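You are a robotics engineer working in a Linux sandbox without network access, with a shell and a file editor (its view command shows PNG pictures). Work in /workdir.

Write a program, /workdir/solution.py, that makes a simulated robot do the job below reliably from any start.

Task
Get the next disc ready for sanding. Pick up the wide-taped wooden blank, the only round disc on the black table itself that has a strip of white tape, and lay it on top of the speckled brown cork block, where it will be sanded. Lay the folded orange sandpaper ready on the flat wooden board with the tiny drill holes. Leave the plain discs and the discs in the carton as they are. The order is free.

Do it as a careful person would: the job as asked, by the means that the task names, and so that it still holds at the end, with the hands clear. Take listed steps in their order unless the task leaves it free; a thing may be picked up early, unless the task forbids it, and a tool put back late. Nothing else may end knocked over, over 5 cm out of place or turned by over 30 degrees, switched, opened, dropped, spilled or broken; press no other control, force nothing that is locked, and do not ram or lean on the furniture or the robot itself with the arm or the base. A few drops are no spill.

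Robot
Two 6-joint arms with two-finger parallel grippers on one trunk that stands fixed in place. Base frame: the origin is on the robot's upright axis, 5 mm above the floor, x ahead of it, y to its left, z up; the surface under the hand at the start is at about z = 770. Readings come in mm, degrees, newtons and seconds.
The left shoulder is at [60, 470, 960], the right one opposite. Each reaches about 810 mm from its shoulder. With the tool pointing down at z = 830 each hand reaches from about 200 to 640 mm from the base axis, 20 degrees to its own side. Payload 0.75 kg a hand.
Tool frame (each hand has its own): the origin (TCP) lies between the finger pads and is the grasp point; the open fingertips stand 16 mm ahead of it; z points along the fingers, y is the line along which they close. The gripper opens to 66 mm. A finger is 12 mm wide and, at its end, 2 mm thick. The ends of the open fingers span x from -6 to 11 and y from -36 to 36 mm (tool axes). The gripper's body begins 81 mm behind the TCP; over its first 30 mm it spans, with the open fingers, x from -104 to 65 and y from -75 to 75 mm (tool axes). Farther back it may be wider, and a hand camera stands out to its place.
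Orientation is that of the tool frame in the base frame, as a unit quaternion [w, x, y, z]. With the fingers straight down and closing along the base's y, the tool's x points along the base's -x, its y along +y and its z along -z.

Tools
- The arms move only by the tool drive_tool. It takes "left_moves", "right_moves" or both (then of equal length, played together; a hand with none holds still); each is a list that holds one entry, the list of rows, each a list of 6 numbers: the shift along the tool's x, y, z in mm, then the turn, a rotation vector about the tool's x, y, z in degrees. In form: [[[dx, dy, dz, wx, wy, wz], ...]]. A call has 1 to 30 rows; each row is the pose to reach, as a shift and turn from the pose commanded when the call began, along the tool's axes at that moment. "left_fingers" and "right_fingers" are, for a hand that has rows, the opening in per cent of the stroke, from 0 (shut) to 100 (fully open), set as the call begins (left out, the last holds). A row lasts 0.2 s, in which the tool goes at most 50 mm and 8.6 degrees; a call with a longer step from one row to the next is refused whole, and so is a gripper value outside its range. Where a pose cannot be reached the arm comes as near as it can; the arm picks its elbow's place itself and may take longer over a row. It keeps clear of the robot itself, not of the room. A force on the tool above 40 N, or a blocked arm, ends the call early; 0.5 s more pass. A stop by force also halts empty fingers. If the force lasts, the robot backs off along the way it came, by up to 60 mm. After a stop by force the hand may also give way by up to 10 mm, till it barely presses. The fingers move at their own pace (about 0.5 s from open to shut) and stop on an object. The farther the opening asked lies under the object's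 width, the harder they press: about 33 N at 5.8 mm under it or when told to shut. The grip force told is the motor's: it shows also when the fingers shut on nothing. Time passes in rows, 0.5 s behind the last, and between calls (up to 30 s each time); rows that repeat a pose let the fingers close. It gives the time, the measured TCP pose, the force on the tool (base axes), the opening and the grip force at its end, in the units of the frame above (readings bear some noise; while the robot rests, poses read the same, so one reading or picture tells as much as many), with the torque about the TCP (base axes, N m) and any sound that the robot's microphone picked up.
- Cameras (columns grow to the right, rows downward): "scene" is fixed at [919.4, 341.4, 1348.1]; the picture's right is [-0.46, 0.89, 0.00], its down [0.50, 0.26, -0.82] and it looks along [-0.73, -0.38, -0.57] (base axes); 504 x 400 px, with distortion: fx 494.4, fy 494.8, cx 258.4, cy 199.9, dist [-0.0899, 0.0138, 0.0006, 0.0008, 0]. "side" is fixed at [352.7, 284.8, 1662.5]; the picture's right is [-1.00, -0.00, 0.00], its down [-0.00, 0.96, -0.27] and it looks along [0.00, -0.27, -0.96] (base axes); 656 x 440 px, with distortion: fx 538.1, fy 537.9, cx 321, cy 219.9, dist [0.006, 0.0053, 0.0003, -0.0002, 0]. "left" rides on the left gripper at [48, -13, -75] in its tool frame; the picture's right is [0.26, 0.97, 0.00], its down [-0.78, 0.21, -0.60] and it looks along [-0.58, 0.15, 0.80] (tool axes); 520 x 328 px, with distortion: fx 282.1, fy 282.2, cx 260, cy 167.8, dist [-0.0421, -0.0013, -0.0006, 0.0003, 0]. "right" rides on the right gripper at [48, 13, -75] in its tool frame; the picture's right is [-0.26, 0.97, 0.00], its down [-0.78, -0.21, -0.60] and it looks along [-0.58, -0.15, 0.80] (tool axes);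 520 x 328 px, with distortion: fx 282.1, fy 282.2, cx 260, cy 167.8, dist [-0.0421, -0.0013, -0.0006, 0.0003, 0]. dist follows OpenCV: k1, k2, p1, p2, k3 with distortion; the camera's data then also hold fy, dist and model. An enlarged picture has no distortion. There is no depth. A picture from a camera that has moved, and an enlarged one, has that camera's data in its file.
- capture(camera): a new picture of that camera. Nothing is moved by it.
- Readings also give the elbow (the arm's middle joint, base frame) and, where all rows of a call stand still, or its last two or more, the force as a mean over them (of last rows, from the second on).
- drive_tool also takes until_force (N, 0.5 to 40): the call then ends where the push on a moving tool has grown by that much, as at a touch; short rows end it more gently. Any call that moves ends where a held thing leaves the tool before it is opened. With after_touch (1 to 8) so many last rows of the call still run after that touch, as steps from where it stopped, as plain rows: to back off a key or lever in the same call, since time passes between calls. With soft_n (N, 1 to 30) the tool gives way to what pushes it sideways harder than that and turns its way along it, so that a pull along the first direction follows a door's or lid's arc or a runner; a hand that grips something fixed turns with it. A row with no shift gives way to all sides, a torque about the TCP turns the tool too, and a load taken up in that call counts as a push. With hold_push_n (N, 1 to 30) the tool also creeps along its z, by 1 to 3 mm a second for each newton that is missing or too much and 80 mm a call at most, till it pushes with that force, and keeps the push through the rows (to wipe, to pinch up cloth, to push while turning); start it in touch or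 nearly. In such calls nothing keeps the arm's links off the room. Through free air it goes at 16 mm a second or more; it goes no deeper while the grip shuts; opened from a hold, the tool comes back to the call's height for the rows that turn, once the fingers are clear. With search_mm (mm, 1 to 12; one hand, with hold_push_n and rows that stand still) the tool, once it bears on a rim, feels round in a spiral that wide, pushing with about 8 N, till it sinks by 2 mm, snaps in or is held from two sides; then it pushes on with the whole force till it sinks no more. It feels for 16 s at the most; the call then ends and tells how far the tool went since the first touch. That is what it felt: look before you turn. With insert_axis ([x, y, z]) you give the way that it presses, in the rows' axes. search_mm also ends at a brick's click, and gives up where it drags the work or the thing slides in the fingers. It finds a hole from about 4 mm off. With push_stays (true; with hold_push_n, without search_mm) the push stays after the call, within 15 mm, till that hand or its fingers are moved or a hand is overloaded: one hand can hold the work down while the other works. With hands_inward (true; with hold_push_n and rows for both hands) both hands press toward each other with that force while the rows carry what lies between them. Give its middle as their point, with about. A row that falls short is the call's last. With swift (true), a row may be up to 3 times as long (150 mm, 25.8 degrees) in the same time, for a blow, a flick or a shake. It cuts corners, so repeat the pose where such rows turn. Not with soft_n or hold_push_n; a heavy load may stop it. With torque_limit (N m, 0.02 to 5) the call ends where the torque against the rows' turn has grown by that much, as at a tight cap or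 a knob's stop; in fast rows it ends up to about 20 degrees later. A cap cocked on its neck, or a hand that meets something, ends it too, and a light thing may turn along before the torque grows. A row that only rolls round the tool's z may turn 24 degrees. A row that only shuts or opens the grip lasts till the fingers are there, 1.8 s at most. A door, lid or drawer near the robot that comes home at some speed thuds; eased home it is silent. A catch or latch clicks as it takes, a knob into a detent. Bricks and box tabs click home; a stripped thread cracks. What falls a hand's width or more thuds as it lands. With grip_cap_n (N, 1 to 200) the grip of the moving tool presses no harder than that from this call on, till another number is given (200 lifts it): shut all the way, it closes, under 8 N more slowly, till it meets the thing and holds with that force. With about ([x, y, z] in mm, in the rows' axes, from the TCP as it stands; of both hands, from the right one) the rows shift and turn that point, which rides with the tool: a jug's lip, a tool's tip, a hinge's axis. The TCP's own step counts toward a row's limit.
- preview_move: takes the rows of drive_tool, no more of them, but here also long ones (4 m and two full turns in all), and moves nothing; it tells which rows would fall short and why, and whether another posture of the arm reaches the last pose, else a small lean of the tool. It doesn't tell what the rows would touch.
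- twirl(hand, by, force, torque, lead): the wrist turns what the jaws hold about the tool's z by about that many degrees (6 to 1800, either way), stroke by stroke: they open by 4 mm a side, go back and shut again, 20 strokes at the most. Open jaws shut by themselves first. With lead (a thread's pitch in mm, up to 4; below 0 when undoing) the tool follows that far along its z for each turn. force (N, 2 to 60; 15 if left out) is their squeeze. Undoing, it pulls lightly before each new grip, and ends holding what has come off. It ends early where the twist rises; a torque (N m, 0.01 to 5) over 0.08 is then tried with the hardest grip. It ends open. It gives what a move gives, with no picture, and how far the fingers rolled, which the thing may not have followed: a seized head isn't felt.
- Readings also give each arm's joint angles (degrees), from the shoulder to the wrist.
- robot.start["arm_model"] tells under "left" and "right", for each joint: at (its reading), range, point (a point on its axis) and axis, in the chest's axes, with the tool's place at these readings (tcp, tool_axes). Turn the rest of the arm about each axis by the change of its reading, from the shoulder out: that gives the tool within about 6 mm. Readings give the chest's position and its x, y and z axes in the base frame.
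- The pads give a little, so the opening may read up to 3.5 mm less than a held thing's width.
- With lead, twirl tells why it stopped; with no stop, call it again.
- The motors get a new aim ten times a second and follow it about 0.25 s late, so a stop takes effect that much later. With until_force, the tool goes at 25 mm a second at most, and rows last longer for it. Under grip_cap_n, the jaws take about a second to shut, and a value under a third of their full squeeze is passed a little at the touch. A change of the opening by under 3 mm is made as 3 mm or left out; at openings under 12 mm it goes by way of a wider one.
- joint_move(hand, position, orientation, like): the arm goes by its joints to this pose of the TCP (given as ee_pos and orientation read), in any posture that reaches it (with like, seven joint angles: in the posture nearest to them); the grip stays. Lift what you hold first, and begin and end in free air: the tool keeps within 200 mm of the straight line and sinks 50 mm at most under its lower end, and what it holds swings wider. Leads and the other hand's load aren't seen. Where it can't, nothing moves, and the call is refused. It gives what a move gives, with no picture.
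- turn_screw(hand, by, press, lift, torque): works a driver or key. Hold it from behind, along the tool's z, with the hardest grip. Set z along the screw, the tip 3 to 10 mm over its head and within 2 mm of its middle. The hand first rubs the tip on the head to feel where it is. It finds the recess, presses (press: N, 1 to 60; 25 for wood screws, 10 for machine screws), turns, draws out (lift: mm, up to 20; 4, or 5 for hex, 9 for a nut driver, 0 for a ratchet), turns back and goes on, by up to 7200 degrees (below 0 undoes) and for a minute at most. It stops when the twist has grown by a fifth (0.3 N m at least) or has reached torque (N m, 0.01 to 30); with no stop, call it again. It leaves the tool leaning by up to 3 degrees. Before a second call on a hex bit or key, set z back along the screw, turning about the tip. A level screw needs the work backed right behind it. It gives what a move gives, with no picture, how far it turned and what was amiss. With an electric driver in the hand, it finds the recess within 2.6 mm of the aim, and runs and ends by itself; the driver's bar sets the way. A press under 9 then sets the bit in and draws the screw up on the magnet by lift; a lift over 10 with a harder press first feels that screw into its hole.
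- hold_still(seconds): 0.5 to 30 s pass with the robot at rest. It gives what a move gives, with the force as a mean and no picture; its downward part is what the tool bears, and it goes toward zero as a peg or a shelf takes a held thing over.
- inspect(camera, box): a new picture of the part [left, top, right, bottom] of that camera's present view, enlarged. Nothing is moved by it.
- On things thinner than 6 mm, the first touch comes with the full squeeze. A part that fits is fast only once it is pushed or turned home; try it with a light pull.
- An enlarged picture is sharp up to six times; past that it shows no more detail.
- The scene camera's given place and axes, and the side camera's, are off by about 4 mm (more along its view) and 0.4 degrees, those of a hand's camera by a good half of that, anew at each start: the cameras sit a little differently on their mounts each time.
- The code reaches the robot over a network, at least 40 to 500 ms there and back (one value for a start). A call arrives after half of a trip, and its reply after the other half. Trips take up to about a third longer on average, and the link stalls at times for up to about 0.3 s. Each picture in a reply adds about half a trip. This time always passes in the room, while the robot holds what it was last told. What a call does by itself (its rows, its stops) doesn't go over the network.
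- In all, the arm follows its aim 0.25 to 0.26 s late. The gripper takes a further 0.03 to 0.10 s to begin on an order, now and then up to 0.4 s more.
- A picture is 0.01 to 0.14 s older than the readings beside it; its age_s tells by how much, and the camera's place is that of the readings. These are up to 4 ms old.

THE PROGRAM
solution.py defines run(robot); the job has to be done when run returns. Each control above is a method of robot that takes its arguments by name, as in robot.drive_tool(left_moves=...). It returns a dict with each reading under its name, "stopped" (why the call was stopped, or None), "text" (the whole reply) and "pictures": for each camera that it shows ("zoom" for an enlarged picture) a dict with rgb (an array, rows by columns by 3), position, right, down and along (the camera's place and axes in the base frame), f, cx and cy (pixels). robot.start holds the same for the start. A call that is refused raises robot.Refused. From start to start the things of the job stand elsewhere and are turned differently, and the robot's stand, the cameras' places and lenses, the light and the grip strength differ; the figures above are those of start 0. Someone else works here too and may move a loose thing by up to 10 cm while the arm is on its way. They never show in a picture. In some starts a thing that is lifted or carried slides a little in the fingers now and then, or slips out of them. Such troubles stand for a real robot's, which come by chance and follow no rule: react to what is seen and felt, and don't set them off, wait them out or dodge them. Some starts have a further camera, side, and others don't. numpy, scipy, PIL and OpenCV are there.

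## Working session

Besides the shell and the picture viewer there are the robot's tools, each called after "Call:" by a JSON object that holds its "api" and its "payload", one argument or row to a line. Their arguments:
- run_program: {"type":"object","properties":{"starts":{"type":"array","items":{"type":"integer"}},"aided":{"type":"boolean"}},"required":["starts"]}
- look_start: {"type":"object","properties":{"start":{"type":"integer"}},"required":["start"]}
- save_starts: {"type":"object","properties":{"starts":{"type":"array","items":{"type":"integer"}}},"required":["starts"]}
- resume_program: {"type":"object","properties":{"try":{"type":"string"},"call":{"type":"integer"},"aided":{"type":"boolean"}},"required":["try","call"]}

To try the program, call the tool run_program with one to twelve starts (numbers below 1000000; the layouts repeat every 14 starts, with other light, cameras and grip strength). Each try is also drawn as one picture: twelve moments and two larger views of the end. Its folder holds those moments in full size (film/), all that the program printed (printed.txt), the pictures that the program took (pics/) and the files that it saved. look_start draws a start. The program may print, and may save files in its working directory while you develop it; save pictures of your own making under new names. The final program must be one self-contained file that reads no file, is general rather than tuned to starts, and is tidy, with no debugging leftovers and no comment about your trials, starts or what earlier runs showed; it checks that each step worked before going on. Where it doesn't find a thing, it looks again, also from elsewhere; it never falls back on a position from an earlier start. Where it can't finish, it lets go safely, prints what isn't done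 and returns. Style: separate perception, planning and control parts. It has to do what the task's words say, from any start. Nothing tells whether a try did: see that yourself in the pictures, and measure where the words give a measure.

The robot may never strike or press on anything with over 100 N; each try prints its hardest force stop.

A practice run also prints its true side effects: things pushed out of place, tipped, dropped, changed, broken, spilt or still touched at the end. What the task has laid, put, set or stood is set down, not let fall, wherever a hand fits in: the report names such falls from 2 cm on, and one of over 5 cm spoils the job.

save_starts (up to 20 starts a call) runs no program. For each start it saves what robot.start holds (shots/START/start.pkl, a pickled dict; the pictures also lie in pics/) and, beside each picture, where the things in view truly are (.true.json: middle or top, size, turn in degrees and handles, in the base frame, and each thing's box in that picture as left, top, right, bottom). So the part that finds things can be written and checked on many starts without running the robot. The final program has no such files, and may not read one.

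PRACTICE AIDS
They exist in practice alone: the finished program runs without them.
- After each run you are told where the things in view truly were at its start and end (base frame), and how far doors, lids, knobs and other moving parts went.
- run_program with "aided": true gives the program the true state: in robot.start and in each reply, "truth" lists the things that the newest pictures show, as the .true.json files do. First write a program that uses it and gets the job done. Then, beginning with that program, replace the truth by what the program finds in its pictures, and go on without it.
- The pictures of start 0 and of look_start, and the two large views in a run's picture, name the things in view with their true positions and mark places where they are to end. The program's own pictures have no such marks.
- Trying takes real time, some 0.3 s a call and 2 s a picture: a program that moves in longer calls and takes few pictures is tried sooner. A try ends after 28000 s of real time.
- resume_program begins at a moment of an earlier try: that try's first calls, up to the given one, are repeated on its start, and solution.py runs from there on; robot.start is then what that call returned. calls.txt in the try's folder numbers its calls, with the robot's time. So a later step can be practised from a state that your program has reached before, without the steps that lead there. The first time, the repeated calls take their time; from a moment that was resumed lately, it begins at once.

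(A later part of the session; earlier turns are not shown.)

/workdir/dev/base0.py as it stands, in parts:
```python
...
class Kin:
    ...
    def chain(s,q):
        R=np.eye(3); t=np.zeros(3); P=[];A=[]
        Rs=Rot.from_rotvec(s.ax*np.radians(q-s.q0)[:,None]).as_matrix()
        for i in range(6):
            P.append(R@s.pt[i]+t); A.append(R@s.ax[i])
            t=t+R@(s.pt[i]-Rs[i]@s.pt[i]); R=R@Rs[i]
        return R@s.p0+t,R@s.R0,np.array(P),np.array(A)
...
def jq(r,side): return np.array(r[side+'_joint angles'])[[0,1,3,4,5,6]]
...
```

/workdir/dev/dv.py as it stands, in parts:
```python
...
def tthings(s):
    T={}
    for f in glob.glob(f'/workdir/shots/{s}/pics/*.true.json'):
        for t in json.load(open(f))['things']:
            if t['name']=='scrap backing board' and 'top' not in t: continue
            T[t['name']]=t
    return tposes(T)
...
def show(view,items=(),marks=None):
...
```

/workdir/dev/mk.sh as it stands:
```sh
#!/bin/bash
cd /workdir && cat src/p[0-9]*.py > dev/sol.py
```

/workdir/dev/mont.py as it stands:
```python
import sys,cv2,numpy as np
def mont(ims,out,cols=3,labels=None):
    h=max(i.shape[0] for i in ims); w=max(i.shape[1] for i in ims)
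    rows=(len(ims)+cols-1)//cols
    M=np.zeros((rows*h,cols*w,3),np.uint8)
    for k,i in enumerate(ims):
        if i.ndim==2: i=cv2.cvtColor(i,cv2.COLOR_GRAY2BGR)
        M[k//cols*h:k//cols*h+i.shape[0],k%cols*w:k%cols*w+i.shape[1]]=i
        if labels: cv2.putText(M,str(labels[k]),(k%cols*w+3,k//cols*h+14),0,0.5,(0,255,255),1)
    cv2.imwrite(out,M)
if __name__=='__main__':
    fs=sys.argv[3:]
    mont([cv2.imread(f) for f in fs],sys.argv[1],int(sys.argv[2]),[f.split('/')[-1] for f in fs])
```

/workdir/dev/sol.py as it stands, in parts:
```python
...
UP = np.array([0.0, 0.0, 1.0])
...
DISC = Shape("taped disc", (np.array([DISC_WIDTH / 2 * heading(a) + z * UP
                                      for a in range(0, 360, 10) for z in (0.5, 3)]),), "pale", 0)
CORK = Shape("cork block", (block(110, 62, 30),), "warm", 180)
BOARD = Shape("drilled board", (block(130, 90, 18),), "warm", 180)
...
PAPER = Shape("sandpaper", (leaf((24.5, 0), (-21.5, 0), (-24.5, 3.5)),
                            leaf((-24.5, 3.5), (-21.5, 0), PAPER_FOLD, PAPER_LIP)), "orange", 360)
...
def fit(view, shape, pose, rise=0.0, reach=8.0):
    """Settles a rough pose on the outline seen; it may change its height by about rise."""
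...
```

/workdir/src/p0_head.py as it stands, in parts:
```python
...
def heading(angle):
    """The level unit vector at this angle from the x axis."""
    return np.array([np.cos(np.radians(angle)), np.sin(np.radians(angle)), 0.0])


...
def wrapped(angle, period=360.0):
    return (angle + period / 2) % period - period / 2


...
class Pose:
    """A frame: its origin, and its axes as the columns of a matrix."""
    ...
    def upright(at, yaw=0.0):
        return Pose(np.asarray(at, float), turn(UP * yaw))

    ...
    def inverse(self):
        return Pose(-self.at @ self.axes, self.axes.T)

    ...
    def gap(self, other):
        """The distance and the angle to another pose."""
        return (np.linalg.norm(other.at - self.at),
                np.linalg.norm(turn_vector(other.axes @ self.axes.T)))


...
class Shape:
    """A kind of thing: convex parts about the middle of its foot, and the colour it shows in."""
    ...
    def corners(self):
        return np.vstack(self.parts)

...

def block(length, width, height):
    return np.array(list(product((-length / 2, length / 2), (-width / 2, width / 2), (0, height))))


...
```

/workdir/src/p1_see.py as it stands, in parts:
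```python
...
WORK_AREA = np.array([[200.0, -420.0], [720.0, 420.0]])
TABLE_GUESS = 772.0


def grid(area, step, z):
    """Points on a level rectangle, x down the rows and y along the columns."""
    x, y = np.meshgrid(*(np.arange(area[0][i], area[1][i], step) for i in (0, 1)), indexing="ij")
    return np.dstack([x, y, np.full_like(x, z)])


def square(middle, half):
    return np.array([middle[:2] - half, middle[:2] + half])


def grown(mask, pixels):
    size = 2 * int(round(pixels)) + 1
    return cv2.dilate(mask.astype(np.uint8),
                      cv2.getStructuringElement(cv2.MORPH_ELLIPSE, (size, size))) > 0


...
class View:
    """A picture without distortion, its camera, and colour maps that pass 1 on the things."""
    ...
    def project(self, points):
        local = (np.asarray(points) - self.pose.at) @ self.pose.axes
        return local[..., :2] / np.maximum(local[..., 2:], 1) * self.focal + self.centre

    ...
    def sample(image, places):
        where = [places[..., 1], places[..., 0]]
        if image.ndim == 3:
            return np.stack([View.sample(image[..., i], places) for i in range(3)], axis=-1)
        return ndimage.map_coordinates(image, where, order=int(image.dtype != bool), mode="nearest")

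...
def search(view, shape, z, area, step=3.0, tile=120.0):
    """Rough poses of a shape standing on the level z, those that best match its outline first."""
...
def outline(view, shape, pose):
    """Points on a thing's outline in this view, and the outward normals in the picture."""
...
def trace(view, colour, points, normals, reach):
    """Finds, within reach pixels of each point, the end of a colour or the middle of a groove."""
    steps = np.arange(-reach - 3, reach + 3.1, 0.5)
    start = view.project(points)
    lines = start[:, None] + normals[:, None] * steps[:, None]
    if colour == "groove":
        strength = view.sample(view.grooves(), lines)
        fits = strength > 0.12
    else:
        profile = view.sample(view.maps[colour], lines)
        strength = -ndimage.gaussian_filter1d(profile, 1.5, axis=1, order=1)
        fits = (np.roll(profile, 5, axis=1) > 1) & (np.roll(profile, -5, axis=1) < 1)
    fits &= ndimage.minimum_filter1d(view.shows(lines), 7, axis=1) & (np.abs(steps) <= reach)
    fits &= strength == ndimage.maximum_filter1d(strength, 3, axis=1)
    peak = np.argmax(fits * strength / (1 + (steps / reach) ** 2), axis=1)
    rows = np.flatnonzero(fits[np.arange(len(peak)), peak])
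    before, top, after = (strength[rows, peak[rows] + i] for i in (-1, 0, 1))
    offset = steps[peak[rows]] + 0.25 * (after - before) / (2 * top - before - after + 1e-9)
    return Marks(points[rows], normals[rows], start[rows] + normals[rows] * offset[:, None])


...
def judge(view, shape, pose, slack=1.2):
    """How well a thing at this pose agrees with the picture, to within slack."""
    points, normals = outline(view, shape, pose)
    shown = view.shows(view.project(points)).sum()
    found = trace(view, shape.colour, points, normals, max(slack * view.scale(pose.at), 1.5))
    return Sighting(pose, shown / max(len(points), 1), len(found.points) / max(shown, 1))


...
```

View /workdir/dev/m.png

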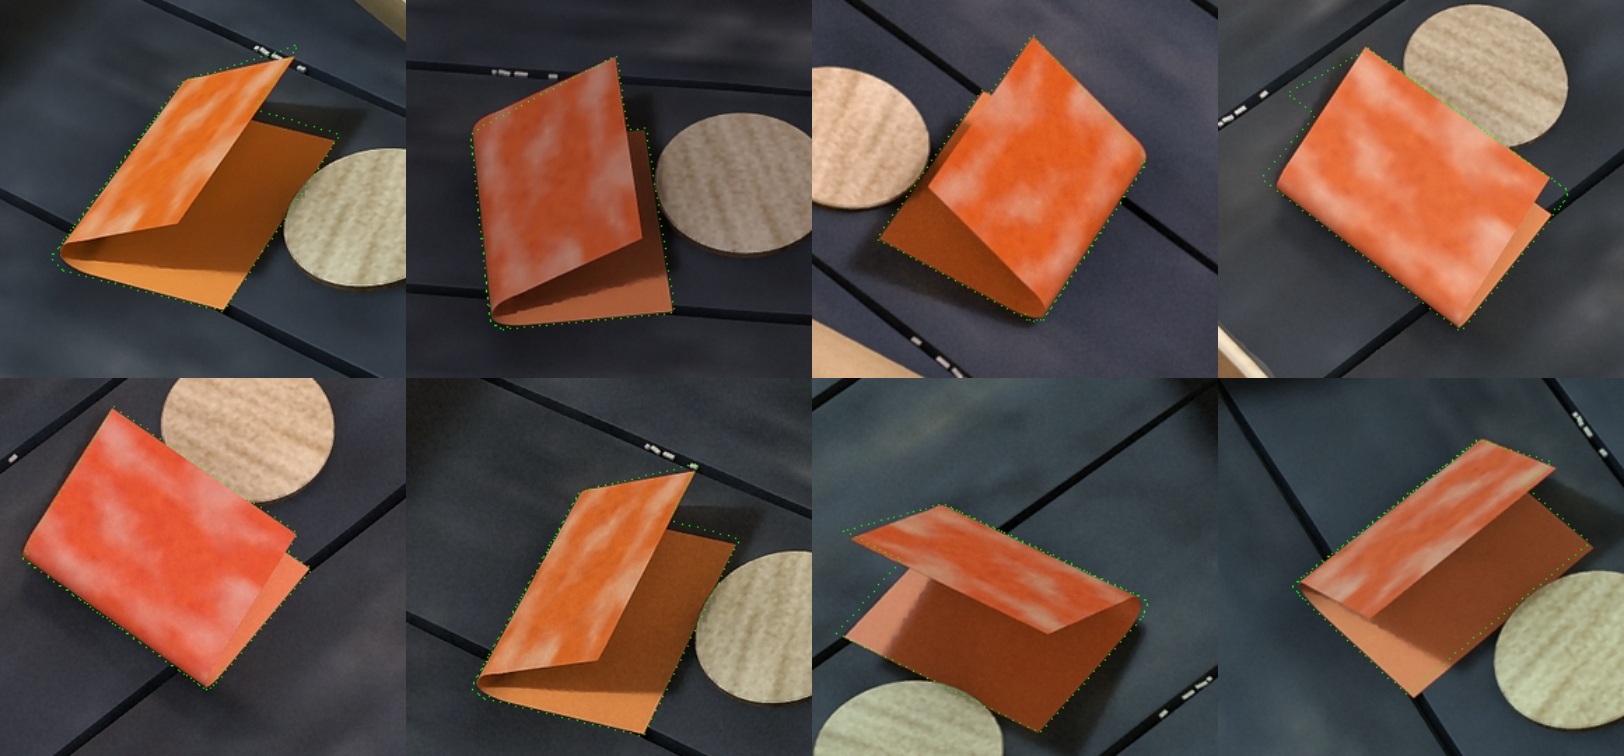

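```bash
cd /workdir/dev && cat > t4.py <<'E'
from dv import *
from scipy.optimize import least_squares
def paper(p):
    L,e,ly,lz,f0,f1,h1,f2,h2=p
    lf=lambda *s: np.array([(x,y,z) for x in(-L/2,L/2) for y,z in s])
    return Shape('p',(lf((e,0),(f0,0),(f1,h1)),lf((f1,h1),(f0,0),(f2,h2)),lf((f2,h2),(f2+.3,h2-.3),(ly,lz))),'orange',360)
def cork(p):
    L,W,H,c=p
    return Shape('c',(np.vstack([block(L,W-2*c,H-2*c)+c*UP,block(L-2*c,W,H-2*c)+c*UP,block(L-2*c,W-2*c,H)]),),'warm',180)
def board(p): return Shape('b',(block(*p),),'warm',180)
def disc(p): return Shape('d',(np.array([p[0]/2*heading(a)+z*UP for a in range(0,360,10) for z in (p[1],3)]),),'pale',0)
ims=[]
for mk,p0,sh,nm in((paper,[64,24.5,16.3,31,-21,-24.5,3.5,-22.5,7],PAPER,'folded'),(cork,[110,62,30,1.5],CORK,'sanding'),(board,[130,90,18],BOARD,'scrap'),(disc,[50,.5],DISC,'wide')):
  V=[]
  for s in [0,1,2,4,6,9,11,12]:
    L=pickle.load(open(f'../runs/004_start{s}/log.pkl','rb')); T=tthings(s); z=T[DISC].at[2]
    Z=[r['pictures']['zoom'] for tag,r,kw in L if tag.startswith('z75 '+nm)][0]
    v=View(Z,z); c=search(v,sh,z,square(T[sh].at,30))[0]
    f=max([fit(v,mk(p0),Pose.upright(a,T[sh].yaw),reach=12) for a in (c.at,T[sh].at)],key=lambda f:f.match)
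    V.append([v,f.pose,Z])
  p=np.array(p0,float)
  for it in range(3):
    M=[trace(v,sh.colour,*outline(v,mk(p),q),8).places for v,q,_ in V]
    def res(x):
        S=mk(x[:len(p)]); R=[]
        for k,(v,q,_) in enumerate(V):
            d=x[len(p)+3*k:][:3]; P=Pose.upright(q.at+[d[0],d[1],0],q.yaw+d[2])
            H=[cv2.convexHull(v.project(P(a)).astype(np.float32)) for a in S.parts]
            R+= [max(cv2.pointPolygonTest(h,tuple(u),True) for h in H) for u in M[k]]
        return np.r_[R,(x[:len(p)]-p0)*.5]
    r=least_squares(lambda y:res(y-100),np.r_[p,np.zeros(24)]+100,loss='soft_l1',f_scale=.5,diff_step=2e-4,max_nfev=30); x=r.x-100
    p=x[:len(p)]
    for k,e in enumerate(V): d=x[len(p)+3*k:][:3]; e[1]=Pose.upright(e[1].at+[d[0],d[1],0],e[1].yaw+d[2])
  print(nm,p.round(2).tolist(),np.median(abs(r.fun)),[round(judge(v,mk(p),q).match,2) for v,q,_ in V])
  for k in (1,3,5,7):
    v,q,Z=V[k]; im=Z['rgb'][:,:,::-1].copy()
    for u in v.project(outline(v,mk(p),q)[0]): cv2.circle(im,tuple(np.round(u).astype(int).tolist()),1,(0,255,0),-1)
    e=(v.maps[sh.colour]>1); im[grown(e,1)&~e]=(255,0,255)
    ims.append(im[30:370,40:460])
mont(ims[:12],'m.png',4)
E
python3 t4.py
```

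```text
folded [64.77, 24.77, 16.32, 31.33, -20.76, -24.91, 5.54, -22.67, 10.97] 0.2059301605330989 [np.float64(0.9), np.float64(1.0), np.float64(0.99), np.float64(0.96), np.float64(1.0), np.float64(0.99), np.float64(0.95), np.float64(0.96)]
sanding [109.67, 62.63, 29.09, 1.89] 0.370988411607729 [np.float64(1.0), np.float64(1.0), np.float64(0.99), np.float64(0.48), np.float64(0.99), np.float64(1.0), np.float64(0.99), np.float64(1.0)]
scrap [129.76, 90.16, 19.18] 0.36899229586465443 [np.float64(1.0), np.float64(1.0), np.float64(1.0), np.float64(0.45), np.float64(0.97), np.float64(0.99), np.float64(0.99), np.float64(1.0)]
wide [49.91, 0.57] 0.30984176851938 [np.float64(1.0), np.float64(1.0), np.float64(1.0), np.float64(0.85), np.float64(1.0), np.float64(1.0), np.float64(1.0), np.float64(1.0)]
```

View /workdir/dev/m.png

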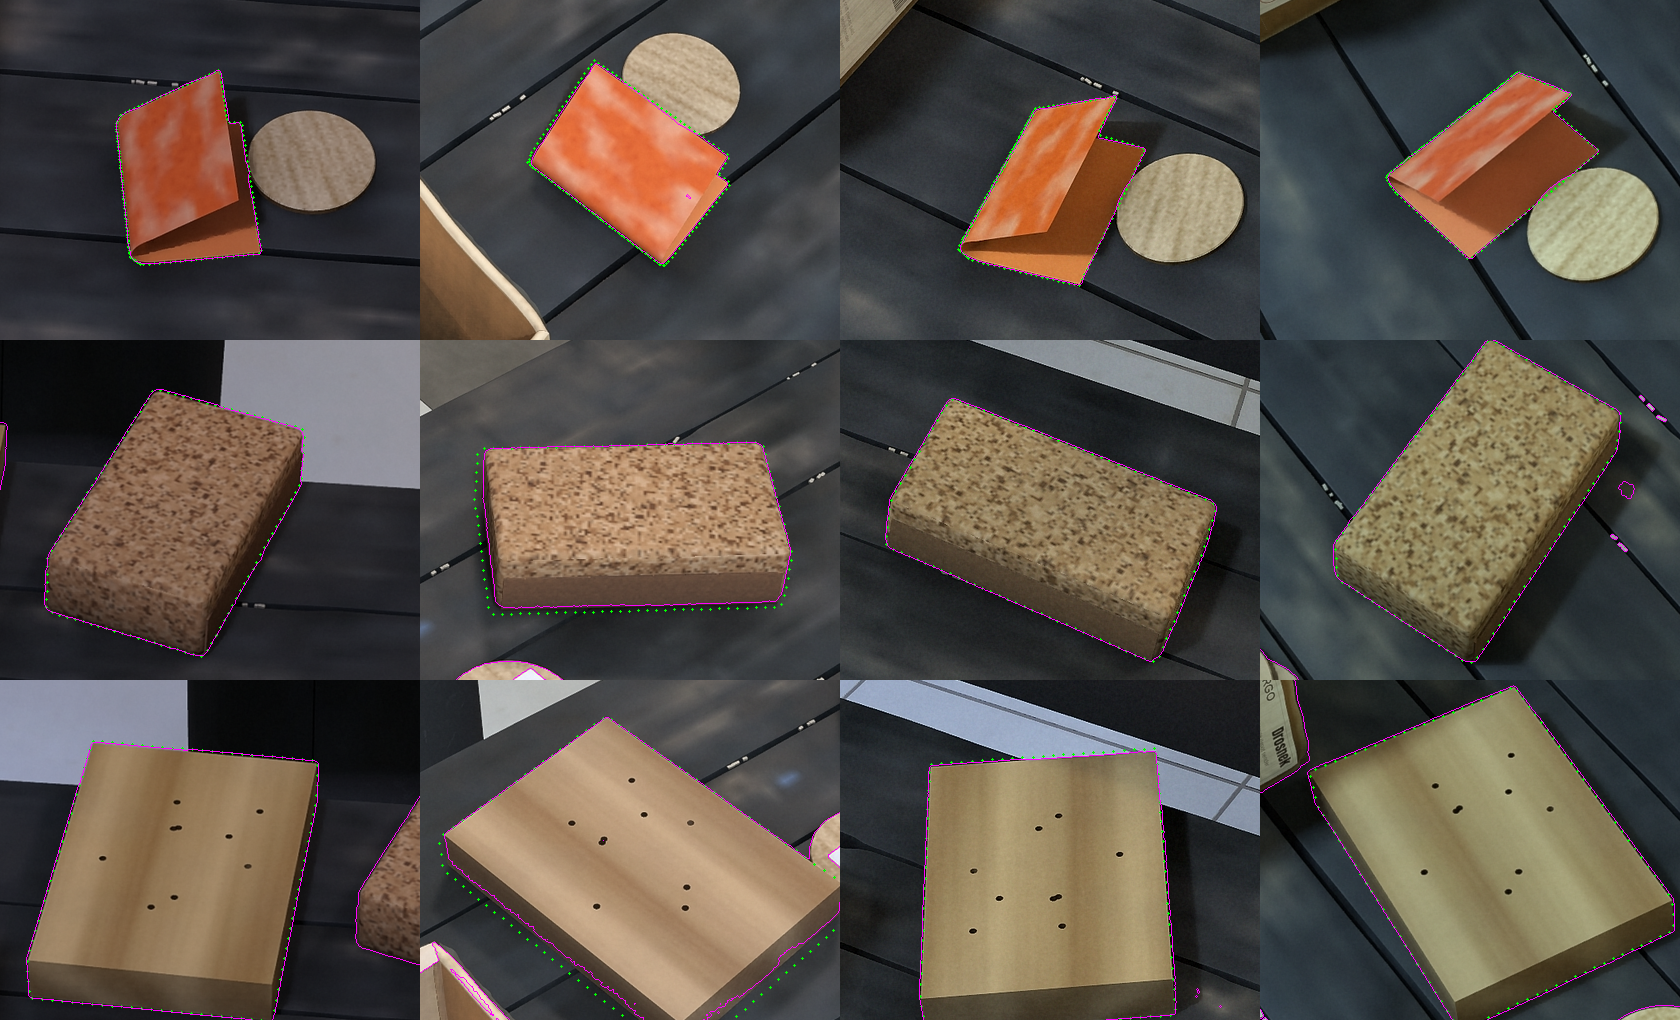

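```bash
cd /workdir/src && python3 - <<'E'
s=open('p0_head.py').read()
i=s.index('def block(')
s=s[:i]+'''def box(*spans):
    """The corners of a box with these spans along x, y and z."""
    return np.array(list(product(*spans)), float)


def block(length, width, height, bevel=0.0):
    spans = np.array([(-length / 2, length / 2), (-width / 2, width / 2), (0, height)])
    return np.unique(np.vstack([box(*(spans + np.outer(cut, (bevel, -bevel))))
                                for cut in 1 - np.eye(3)]), axis=0)


def sheet(*section):
    return np.array([(x, y, z) for x in (-PAPER_LENGTH / 2, PAPER_LENGTH / 2) for y, z in section])


DISC_WIDTH = 50.0
PAPER_LENGTH = 64.8  # along its fold, which is its x; it gapes toward its y
PAPER_BEND = (-22.7, 10.9)  # y and z where the raised leaf leaves the fold
PAPER_LIP = (16.3, 31.3)  # y and z of that leaf's free edge

DISC = Shape("taped disc", (np.array([DISC_WIDTH / 2 * heading(a) + z * UP
                                      for a in range(0, 360, 10) for z in (0.5, 3)]),), "pale", 0)
CORK = Shape("cork block", (block(110, 62.5, 29.5, bevel=2),), "warm", 180)
BOARD = Shape("drilled board", (block(130, 90, 18.5),), "warm", 180)
CARTON = Shape("carton", (block(206, 102, 134),), "pale", 180)
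PAPER = Shape("sandpaper", (sheet((24.8, 0), (-20.8, 0), (-24.9, 5.5), PAPER_BEND),
                            sheet((-20.8, 0), (-24.9, 5.5), PAPER_BEND, PAPER_LIP)), "orange", 360)
'''
s=s.replace('''sheet((24.8, 0), (-20.8, 0), (-24.9, 5.5), PAPER_BEND),
                            sheet((-20.8, 0), (-24.9, 5.5), PAPER_BEND, PAPER_LIP))''','''sheet((24.8, 0), (-21, 0), (-24.9, 5.5)),
                            sheet((-24.9, 5.5), PAPER_BEND, PAPER_LIP))''')
open('p0_head.py','w').write(s)
s=open('p1_see.py').read()
s=s.replace('''        fits = (np.roll(profile, 5, axis=1) > 1) & (np.roll(profile, -5, axis=1) < 1)
''','''        inside, outside = np.roll(profile, 5, axis=1), np.roll(profile, -5, axis=1)
        fits = (inside > np.maximum(outside + 0.4, EDGE_LEVEL[colour])) & (outside < 1)
''').replace('''TABLE_GUESS = 772.0
''','''TABLE_GUESS = 772.0
EDGE_LEVEL = {"warm": 0.5, "pale": 0.7, "orange": 0.9}
''')
open('p1_see.py','w').write(s)
E
cd ../dev && ./mk.sh && cat > t5.py <<'E'
from dv import *
def face(view,shape,pose,m,inset=.85):
    lo,hi=shape.corners.min(0)*inset,shape.corners.max(0)*inset
    P=grid((lo,hi),1.0,shape.height)
    return view.sample(view.maps[m],view.project(pose(P))),P
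R={};ims=[]
for s in sorted(os.listdir('../shots'),key=int):
    d=pickle.load(open(f'../shots/{s}/start.pkl','rb')); T=tthings(s); z=772
    v=View(d['pictures']['scene'],z); line=f'{s} cam {v.pose.at.round()} '
    t=time.time()
    for sh in (BOARD,CORK,PAPER,DISC,CARTON):
        c=search(v,sh,z,WORK_AREA)[:8 if sh is DISC else 4]
        F=[fit(v,sh,p,rise=10*(sh in(BOARD,CORK))) for p in c]
        if sh is CARTON:
            f=F[0]; line+=f' carton {(T[PAPER].inverse()@f.pose).at[:2].round()} {wrapped(f.pose.yaw-T[PAPER].yaw,180):.0f} s{f.shown:.2f} m{judge(v,sh,f.pose,4).match:.2f}'
            ims.append(show(v,[(sh,f.pose)])); continue
        good=[k for k,f in enumerate(F) if f.pose.gap(T[sh])[0]<35]
        bad=[f.match for k,f in enumerate(F) if k not in good]
        if not good or good[0]>(sh is DISC) or F[good[0]].match<.8 or (sh is not DISC and max(bad,default=0)>.65): line+=f' {sh.name[:4]}:{good[:1]} m{F[good[0]].match if good else 0:.2f} bad{max(bad,default=0):.2f}'
    print(line,'%.1fs'%(time.time()-t))
mont(ims[:12],'m.png',4)
E
python3 t5.py
```

```text
0 cam [ 919.  341. 1348.]  carton [ -66. -165.] -10 s0.74 m0.97 3.1s
1 cam [1215.  -68. 1550.]  sand:[0] m0.73 bad0.00 carton [ -52. -173.] -8 s1.00 m0.98 2.7s
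2 cam [ -52. -370. 1559.]  sand:[0] m0.60 bad0.00 carton [-113. -151.] -9 s0.90 m0.31 3.4s
3 cam [ 857.  360. 1352.]  sand:[0] m0.66 bad0.00 carton [ -70. -158.] -8 s0.80 m0.94 3.0s
4 cam [ 825. -243. 1394.]  sand:[0] m0.57 bad0.00 carton [ -58. -158.] -10 s0.59 m0.95 2.0s
5 cam [ 762.  330. 1447.]  sand:[0] m0.64 bad0.00 carton [ -65. -168.] -9 s0.92 m0.95 2.1s
6 cam [1018. -457. 1737.]  sand:[0] m0.56 bad0.00 carton [ -77. -160.] -10 s0.97 m0.98 3.0s
7 cam [ 687. -480. 1479.]  sand:[0] m0.69 bad0.00 carton [-174. -114.] -27 s0.73 m0.15 3.2s
8 cam [1107. -119. 1701.]  sand:[0] m0.60 bad0.00 carton [ -66. -163.] -10 s1.00 m1.00 2.4s
9 cam [ 836.  319. 1402.]  carton [ -45. -155.] -10 s0.74 m0.97 2.5s
10 cam [ 762.   44. 1568.]  sand:[0] m0.65 bad0.00 carton [ -70. -156.] -10 s1.00 m0.92 2.1s
11 cam [ -34.  350. 1545.]  carton [ -60. -153.] -10 s1.00 m0.85 2.8s
12 cam [ 627.  428. 1469.]  carton [ -73. -168.] -8 s1.00 m0.90 2.1s
13 cam [1160.  338. 1576.]  cork:[0] m1.00 bad0.81 sand:[0] m0.79 bad0.00 carton [ -69. -171.] -10 s1.00 m0.92 3.0s
14 cam [1173.  576. 1472.]  sand:[0] m0.72 bad0.00 carton [ -45. -149.] -10 s1.00 m0.91 3.1s
15 cam [ 886. -184. 1385.]  carton [ -48. -169.] -9 s0.74 m0.93 2.4s
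16 cam [-119. -355. 1502.]  sand:[0] m0.63 bad0.00 carton [ -75. -170.] -13 s0.60 m0.78 2.9s
17 cam [ 685.  405. 1472.]  carton [ -66. -159.] -10 s1.00 m1.00 2.2s
18 cam [ 811. -216. 1429.]  sand:[0] m0.53 bad0.00 carton [ -60. -161.] -9 s0.60 m0.98 2.0s
19 cam [ 817.  247. 1436.]  sand:[0] m0.68 bad0.00 carton [ -66. -156.] -11 s1.00 m0.70 2.3s
20 cam [ 954.   41. 1455.]  sand:[0] m0.54 bad0.00 carton [ -66. -162.] -10 s0.73 m0.64 2.4s
21 cam [1176.  448. 1571.]  sand:[0] m0.64 bad0.00 carton [ -71. -178.] -10 s1.00 m0.90 3.0s
22 cam [-180.  477. 1348.]  carton [ -55. -172.] -10 s1.00 m0.66 3.5s
23 cam [ 797.  183. 1488.]  sand:[0] m0.78 bad0.00 carton [ -55. -163.] -9 s0.90 m0.97 2.2s
24 cam [ 792.  371. 1486.]  sand:[0] m0.69 bad0.00 carton [ -65. -155.] -11 s1.00 m0.90 2.1s
25 cam [ 755.   40. 1549.]  sand:[0] m0.64 bad0.00 carton [ -57. -166.] -9 s0.75 m0.96 2.4s
26 cam [ 875. -255. 1414.]  dril:[] m0.00 bad0.41 sand:[0] m0.66 bad0.00 carton [ -71. -155.] -9 s0.66 m0.85 2.4s
27 cam [ 797. -175. 1470.]  sand:[0] m0.61 bad0.00 carton [-142. -107.] 87 s1.00 m0.33 2.4s
28 cam [ 838. -331. 1332.]  dril:[1] m0.78 bad0.50 sand:[0] m0.43 bad0.00 carton [ -58. -165.] -10 s0.60 m0.88 2.3s
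29 cam [ 753.   32. 1537.]  sand:[0] m0.64 bad0.00 carton [ -67. -160.] -9 s1.00 m0.89 2.0s
30 cam [ 727.  -27. 1556.]  sand:[0] m0.64 bad0.00 carton [ -65. -162.] -10 s1.00 m0.97 2.2s
31 cam [ 922.  621. 1639.]  sand:[0] m0.63 bad0.00 carton [ -66. -169.] -11 s1.00 m0.86 2.5s
32 cam [ 793.  914. 1467.]  sand:[0] m0.61 bad0.00 tape:[0] m0.79 bad0.70 carton [ -60. -168.] -9 s1.00 m0.65 3.2s
33 cam [ 829.  270. 1412.]  sand:[0] m0.59 bad0.00 carton [ -68. -168.] -10 s0.92 m0.60 2.3s
34 cam [ 523. -509. 1508.]  sand:[0] m0.65 bad0.00 carton [-277.  108.] -42 s1.00 m0.07 2.0s
35 cam [ 933.  277. 1381.]  sand:[0] m0.55 bad0.00 carton [ -74. -166.] -7 s0.71 m0.70 2.9s
36 cam [ 770.   40. 1550.]  sand:[0] m0.66 bad0.00 carton [-51.   0.] 6 s1.00 m0.17 1.9s
37 cam [ 804. -342. 1302.]  dril:[1] m0.71 bad0.37 sand:[0] m0.44 bad0.00 carton [-110. -122.] -72 s0.78 m0.06 2.4s
38 cam [ 728.  502. 1432.]  sand:[0] m0.72 bad0.00 carton [ -64. -166.] -10 s1.00 m0.77 2.2s
39 cam [ 446.  530. 1520.]  sand:[0] m0.70 bad0.00 carton [ -56. -167.] -11 s1.00 m0.89 2.4s
5040 cam [ 946.  760. 1552.]  sand:[0] m0.79 bad0.00 carton [ -55. -164.] -10 s1.00 m0.71 2.7s
15041 cam [ 948.  -81. 1297.]  sand:[0] m0.51 bad0.00 carton [ -67. -166.] -11 s0.77 m0.86 2.5s
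25042 cam [ 762.  409. 1473.]  sand:[0] m0.64 bad0.00 carton [ -65. -161.] -9 s1.00 m0.75 2.2s
35043 cam [ 770. -151. 1510.]  sand:[0] m0.57 bad0.00 carton [ -65. -160.] -10 s0.79 m0.95 2.2s
45044 cam [ 884.  263. 1489.]  sand:[0] m0.79 bad0.00 carton [ -80. -165.] -9 s0.81 m0.65 2.3s
55045 cam [1198.  404. 1498.]  carton [ -63. -151.] -8 s1.00 m0.97 3.0s
100056 cam [ 782.  257. 1489.]  sand:[0] m0.63 bad0.00 carton [ -68. -169.] -8 s0.80 m0.90 1.9s
165046 cam [ 856.  454. 1346.]  sand:[0] m0.79 bad0.00 carton [ -60. -162.] -10 s0.82 m0.83 2.4s
200057 cam [ 858. -175. 1400.]  dril:[0] m1.00 bad0.68 sand:[0] m0.74 bad0.00 carton [ -55. -160.] -9 s0.65 m1.00 2.4s
275047 cam [ 967.  138. 1340.]  sand:[0] m0.66 bad0.00 carton [ -64. -153.] -8 s0.81 m0.95 2.2s
300058 cam [-169.  452. 1395.]  carton [ -52. -165.] -10 s1.00 m0.64 3.2s
385048 cam [ 856.  143. 1545.]  carton [ -65. -163.] -9 s0.81 m0.98 2.4s
400059 cam [ 893.  266. 1351.]  sand:[0] m0.75 bad0.00 carton [ -54. -159.] -8 s0.69 m0.96 2.4s
495049 cam [ 878.  443. 1804.]  carton [ -60. -147.] -10 s1.00 m0.94 2.3s
505050 cam [ 946.  185. 1378.]  sand:[0] m0.76 bad0.00 carton [ -65. -159.] -9 s0.67 m0.97 2.5s
615051 cam [ 771.  -92. 1560.]  sand:[0] m0.53 bad0.00 carton [ -60. -162.] -9 s0.73 m0.97 2.3s
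725052 cam [ 875.  100. 1540.]  sand:[0] m0.62 bad0.00 carton [ -82. -164.] -9 s0.89 m0.70 2.5s
835053 cam [ 947.  490. 1729.]  carton [ -62. -161.] -9 s1.00 m0.97 2.5s
945054 cam [ 873.  750. 1527.]  sand:[0] m0.65 bad0.00 carton [ -65. -182.] -9 s1.00 m0.62 2.5s
999055 cam [ 825.   42. 1470.]  sand:[0] m0.69 bad0.00 carton [ -58. -157.] -9 s1.00 m0.97 2.1s
```

View /workdir/dev/m.png

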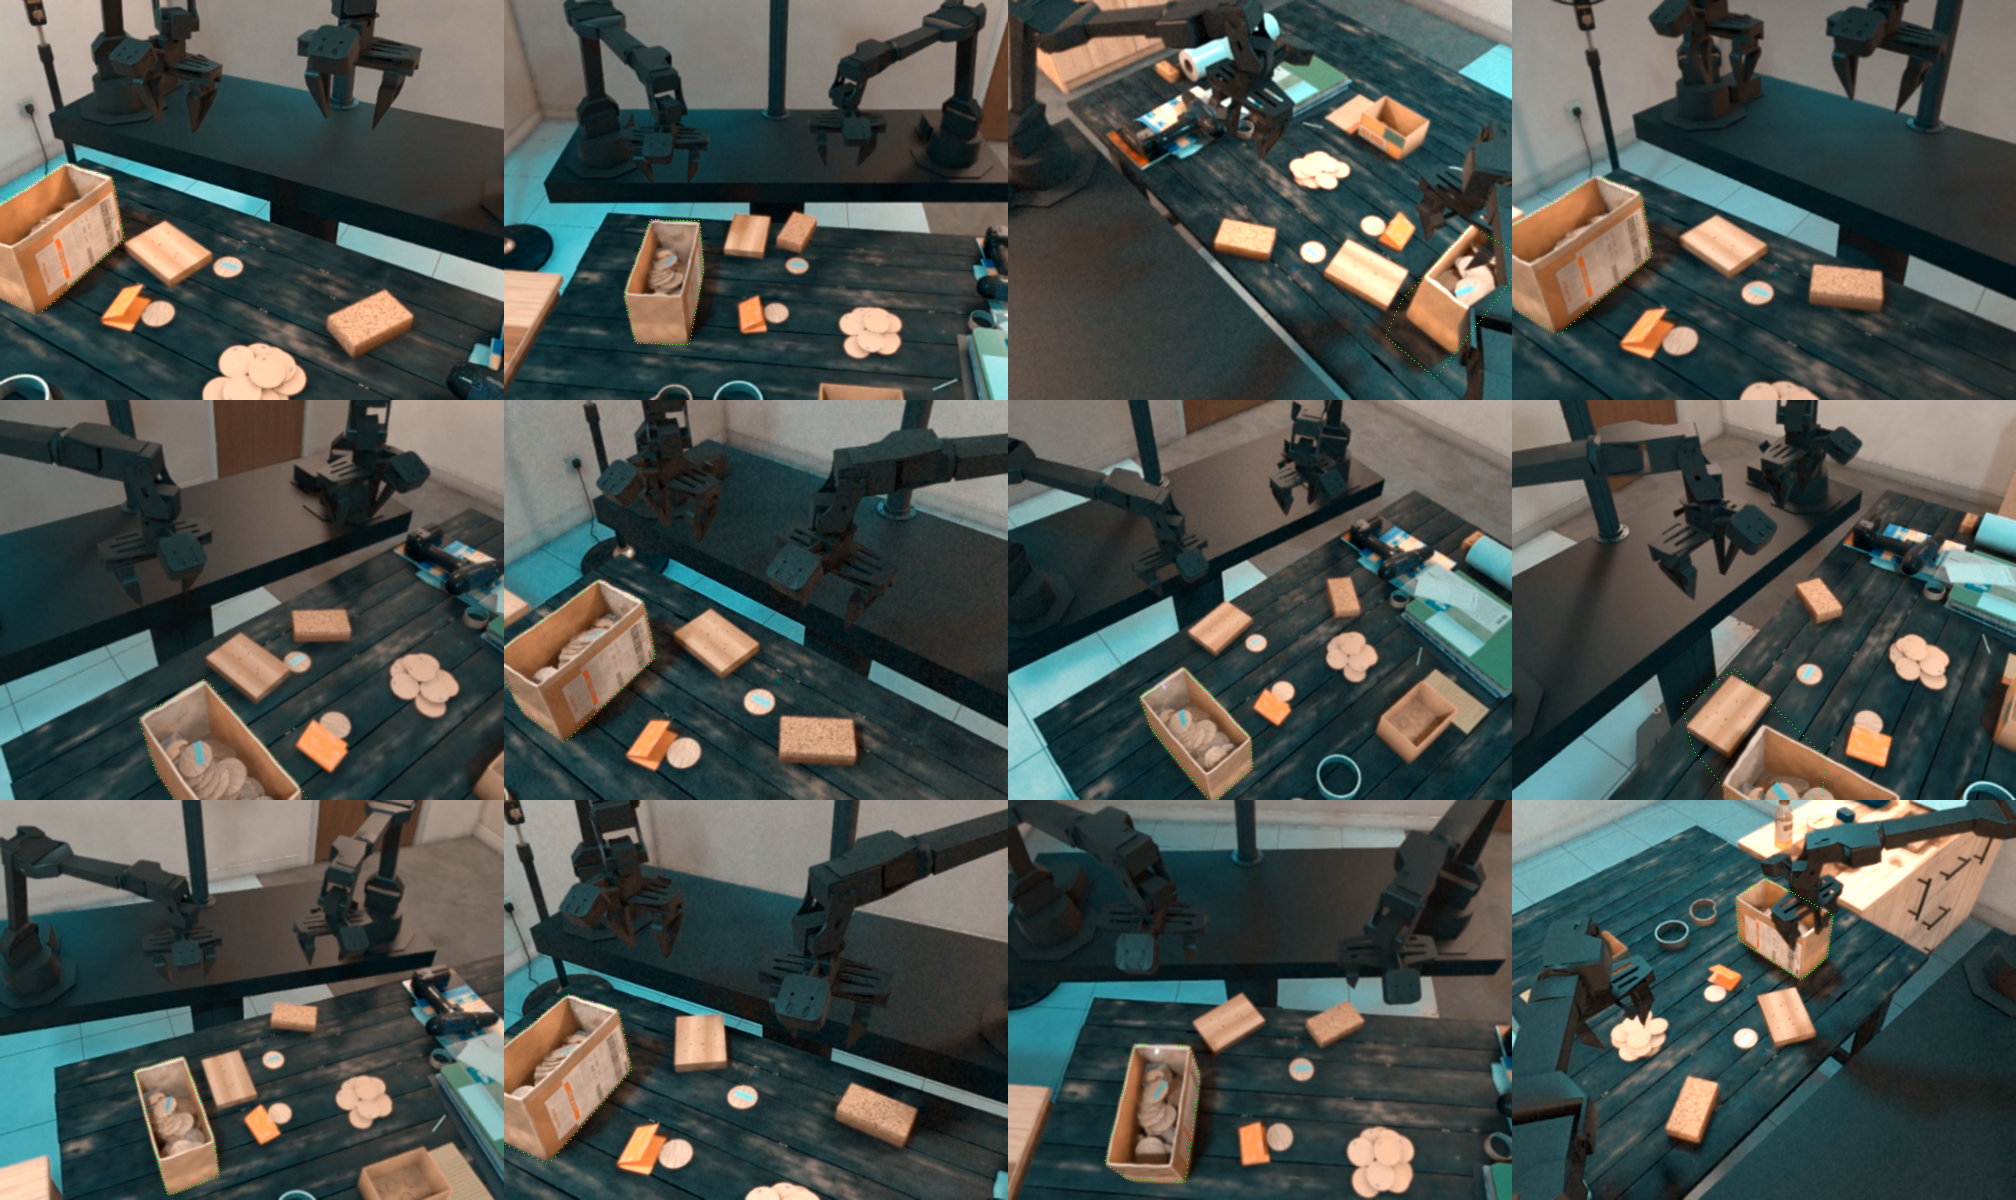

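```bash
cd /workdir/dev && python3 - <<'E'
from base0 import *
np.set_printoptions(precision=3,suppress=True,linewidth=200)
d=pickle.load(open('../shots/3/start.pkl','rb'))
for side in('left','right'):
    k=Kin(d,side); p,R,P,A=k.chain(np.zeros(6)); print(side,p,'\n',R,'\n',np.c_[P,A],jq(d,side))
L=pickle.load(open('../runs/004_start1/log.pkl','rb'))
for tag,r,kw in L[1:4]:
    c=r['pictures']['zoom']; print(tag,{k:(v if k!='rgb' else v.shape) for k,v in c.items()})
print({k:(v if k!='rgb' else v.shape) for k,v in L[0][1]['pictures']['scene'].items()})
E
```

```text
left [ 119.302  470.08  1760.135] 
 [[ 1.     0.001 -0.001]
 [-0.001  1.     0.   ]
 [ 0.001 -0.     1.   ]] 
 [[  59.947  470.094  912.2      0.       0.      -1.   ]
 [  59.947  470.094  960.3      0.       1.       0.   ]
 [ 119.437  470.08  1260.319    0.       1.      -0.   ]
 [ 119.496  470.084 1460.281   -0.      -0.      -1.   ]
 [ 119.435  470.062 1560.323    0.       1.      -0.   ]
 [ 119.394  470.099 1665.129    0.      -0.      -1.   ]] [ 60.4  17.4  61.9   0.  101.3  60.4]
right [ 119.41  -469.985 1760.108] 
 [[ 1.    -0.001 -0.001]
 [ 0.001  1.    -0.   ]
 [ 0.001  0.     1.   ]] 
 [[  59.853 -469.906  912.3      0.       0.       1.   ]
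 [  59.853 -469.906  960.3      0.       1.       0.   ]
 [ 119.34  -469.91  1260.331    0.       1.       0.   ]
 [ 119.369 -469.873 1460.398    0.      -0.       1.   ]
 [ 119.381 -469.887 1560.392    0.       1.       0.   ]
 [ 119.408 -469.997 1665.101    0.      -0.       1.   ]] [50.3  7.5 79.3 -0.1 93.9 50.2]Traceback (most recent call last):
  File "<stdin>", line 8, in <module>
KeyError: 'zoom'
```

```bash
cd /workdir/dev && python3 - <<'E'
from base0 import *
L=pickle.load(open('../runs/004_start4/log.pkl','rb'))
for tag,r,kw in L[1:6]:
    for n,c in r['pictures'].items(): print(tag,n,{k:(v if k!='rgb' else v.shape) for k,v in c.items() if k not in('right','down','along')})
print(L[2][1]['text'])
L=pickle.load(open('../runs/005_start0/log.pkl','rb'))
print(L[3][1]['text'][:300]); print([k for k in L[3][1]])
E
grep -h -i "out of reach" ../runs/00*/*.txt | head -3 | cut -c1-400; head -5 ../runs/005_start0/calls.txt
```

```text
full scene {'position': array([ 825.3, -243.2, 1394. ]), 'f': 436.3, 'cx': 258.4, 'cy': 199.9, 'fy': 436.6, 'dist': array([-0.0899,  0.0138,  0.0006,  0.0008,  0.    ]), 'model': 'radial', 'age_s': 0.088, 'rgb': (400, 504, 3)}
z150 wide-taped wooden blank zoom {'position': array([ 825.3, -243.2, 1394. ]), 'f': 1048.7, 'cx': 158.4, 'cy': 53.1, 'age_s': 0.068, 'rgb': (396, 504, 3)}
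z75 wide-taped wooden blank zoom {'position': array([ 825.3, -243.2, 1394. ]), 'f': 2085.2, 'cx': 70.9, 'cy': -86.5, 'age_s': 0.048, 'rgb': (396, 504, 3)}
clock: 4.0
left_ee_pos: [302.4, 327.5, 1058.0]
left_orientation: [-0.002, 0.001, 1.0, -0.001]
left_wrist_force: [10.5, -7.3, 3.9]
left_mean force: [9.95, -7.16, 3.75]
left_moment: [-0.15, -0.29, -0.01]
left_grip_width: 66.0
left_finger_force: 0.0
left_joint angles: [30.3, -14.6, 0.0, 106.1, 0.2, 88.7, 30.2]
left_elbow: [44.1, 479.1, 1265.1]
right_ee_pos: [301.9, -328.2, 1057.1]
right_orientation: [-0.003, 0.001, 1.0, 0.002]
right_wrist_force: [12.9, 9.1, 4.9]
right_mean force: [11.61, 8.06, 4.83]
right_moment: [0.08, -0.34, -0.03]
right_grip_width: 66.0
right_finger_force: 0.0
right_joint angles: [30.1, -14.7, 0.0, 106.3, 0.4, 88.7, 30.2]
right_elbow: [44.2, -479.0, 1265.1]
right joints allow a turn about the tool's z of: [140.0, -200.0]
chest position: [0.0, -0.1, 960.0]
chest axes: [[1.0, 0.0, 0.0], [0.0, 1.0, 0.0], [0.0, 0.0, 1.0]]
clock: 6.3
left_ee_pos: [357.2, 74.6, 1078.3]
left_orientation: [0.251, 0.03, 0.711, -0.656]
left_wrist_force: [2.8, -2.6, 5.8]
left_moment: [0.26, 0.13, 0.29]
left_grip_width: 65.9
left_finger_force: 0.0
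left_joint angles: [41.3, 1.9, 0.0, 124.3, -45.2, -45.2, 101.5]
left_elbow: [112.0, 424.0, 1258
['stopped', 'text', 'clock', 'left_ee_pos', 'left_orientation', 'left_wrist_force', 'left_moment', 'left_grip_width', 'left_finger_force', 'left_joint angles', 'left_elbow', 'right_ee_pos', 'right_orientation', 'right_wrist_force', 'right_moment', 'right_grip_width', 'right_finger_force', 'right_joint angles', 'right_elbow', 'chest position', 'chest axes', 'pictures']
right hand out of reach, approached as far as the arm can: row 5 (row 5: the arm can't take that pose from this posture; short by 8.0 mm and 6.0 degrees)
left hand out of reach, approached as far as the arm can: row 6 (row 6: joint 6 at its end (1 is at the shoulder); short by 7.0 mm and 8.0 degrees)
left hand out of reach, approached as far as the arm can: row 1 (row 1: the arm can't take that pose from this posture; short by 15.0 mm and 4.0 degrees)
1 1.3 s joint_move
2 2.8 s joint_move
3 6.3 s joint_move
4 6.5 s inspect
5 6.7 s inspect
```

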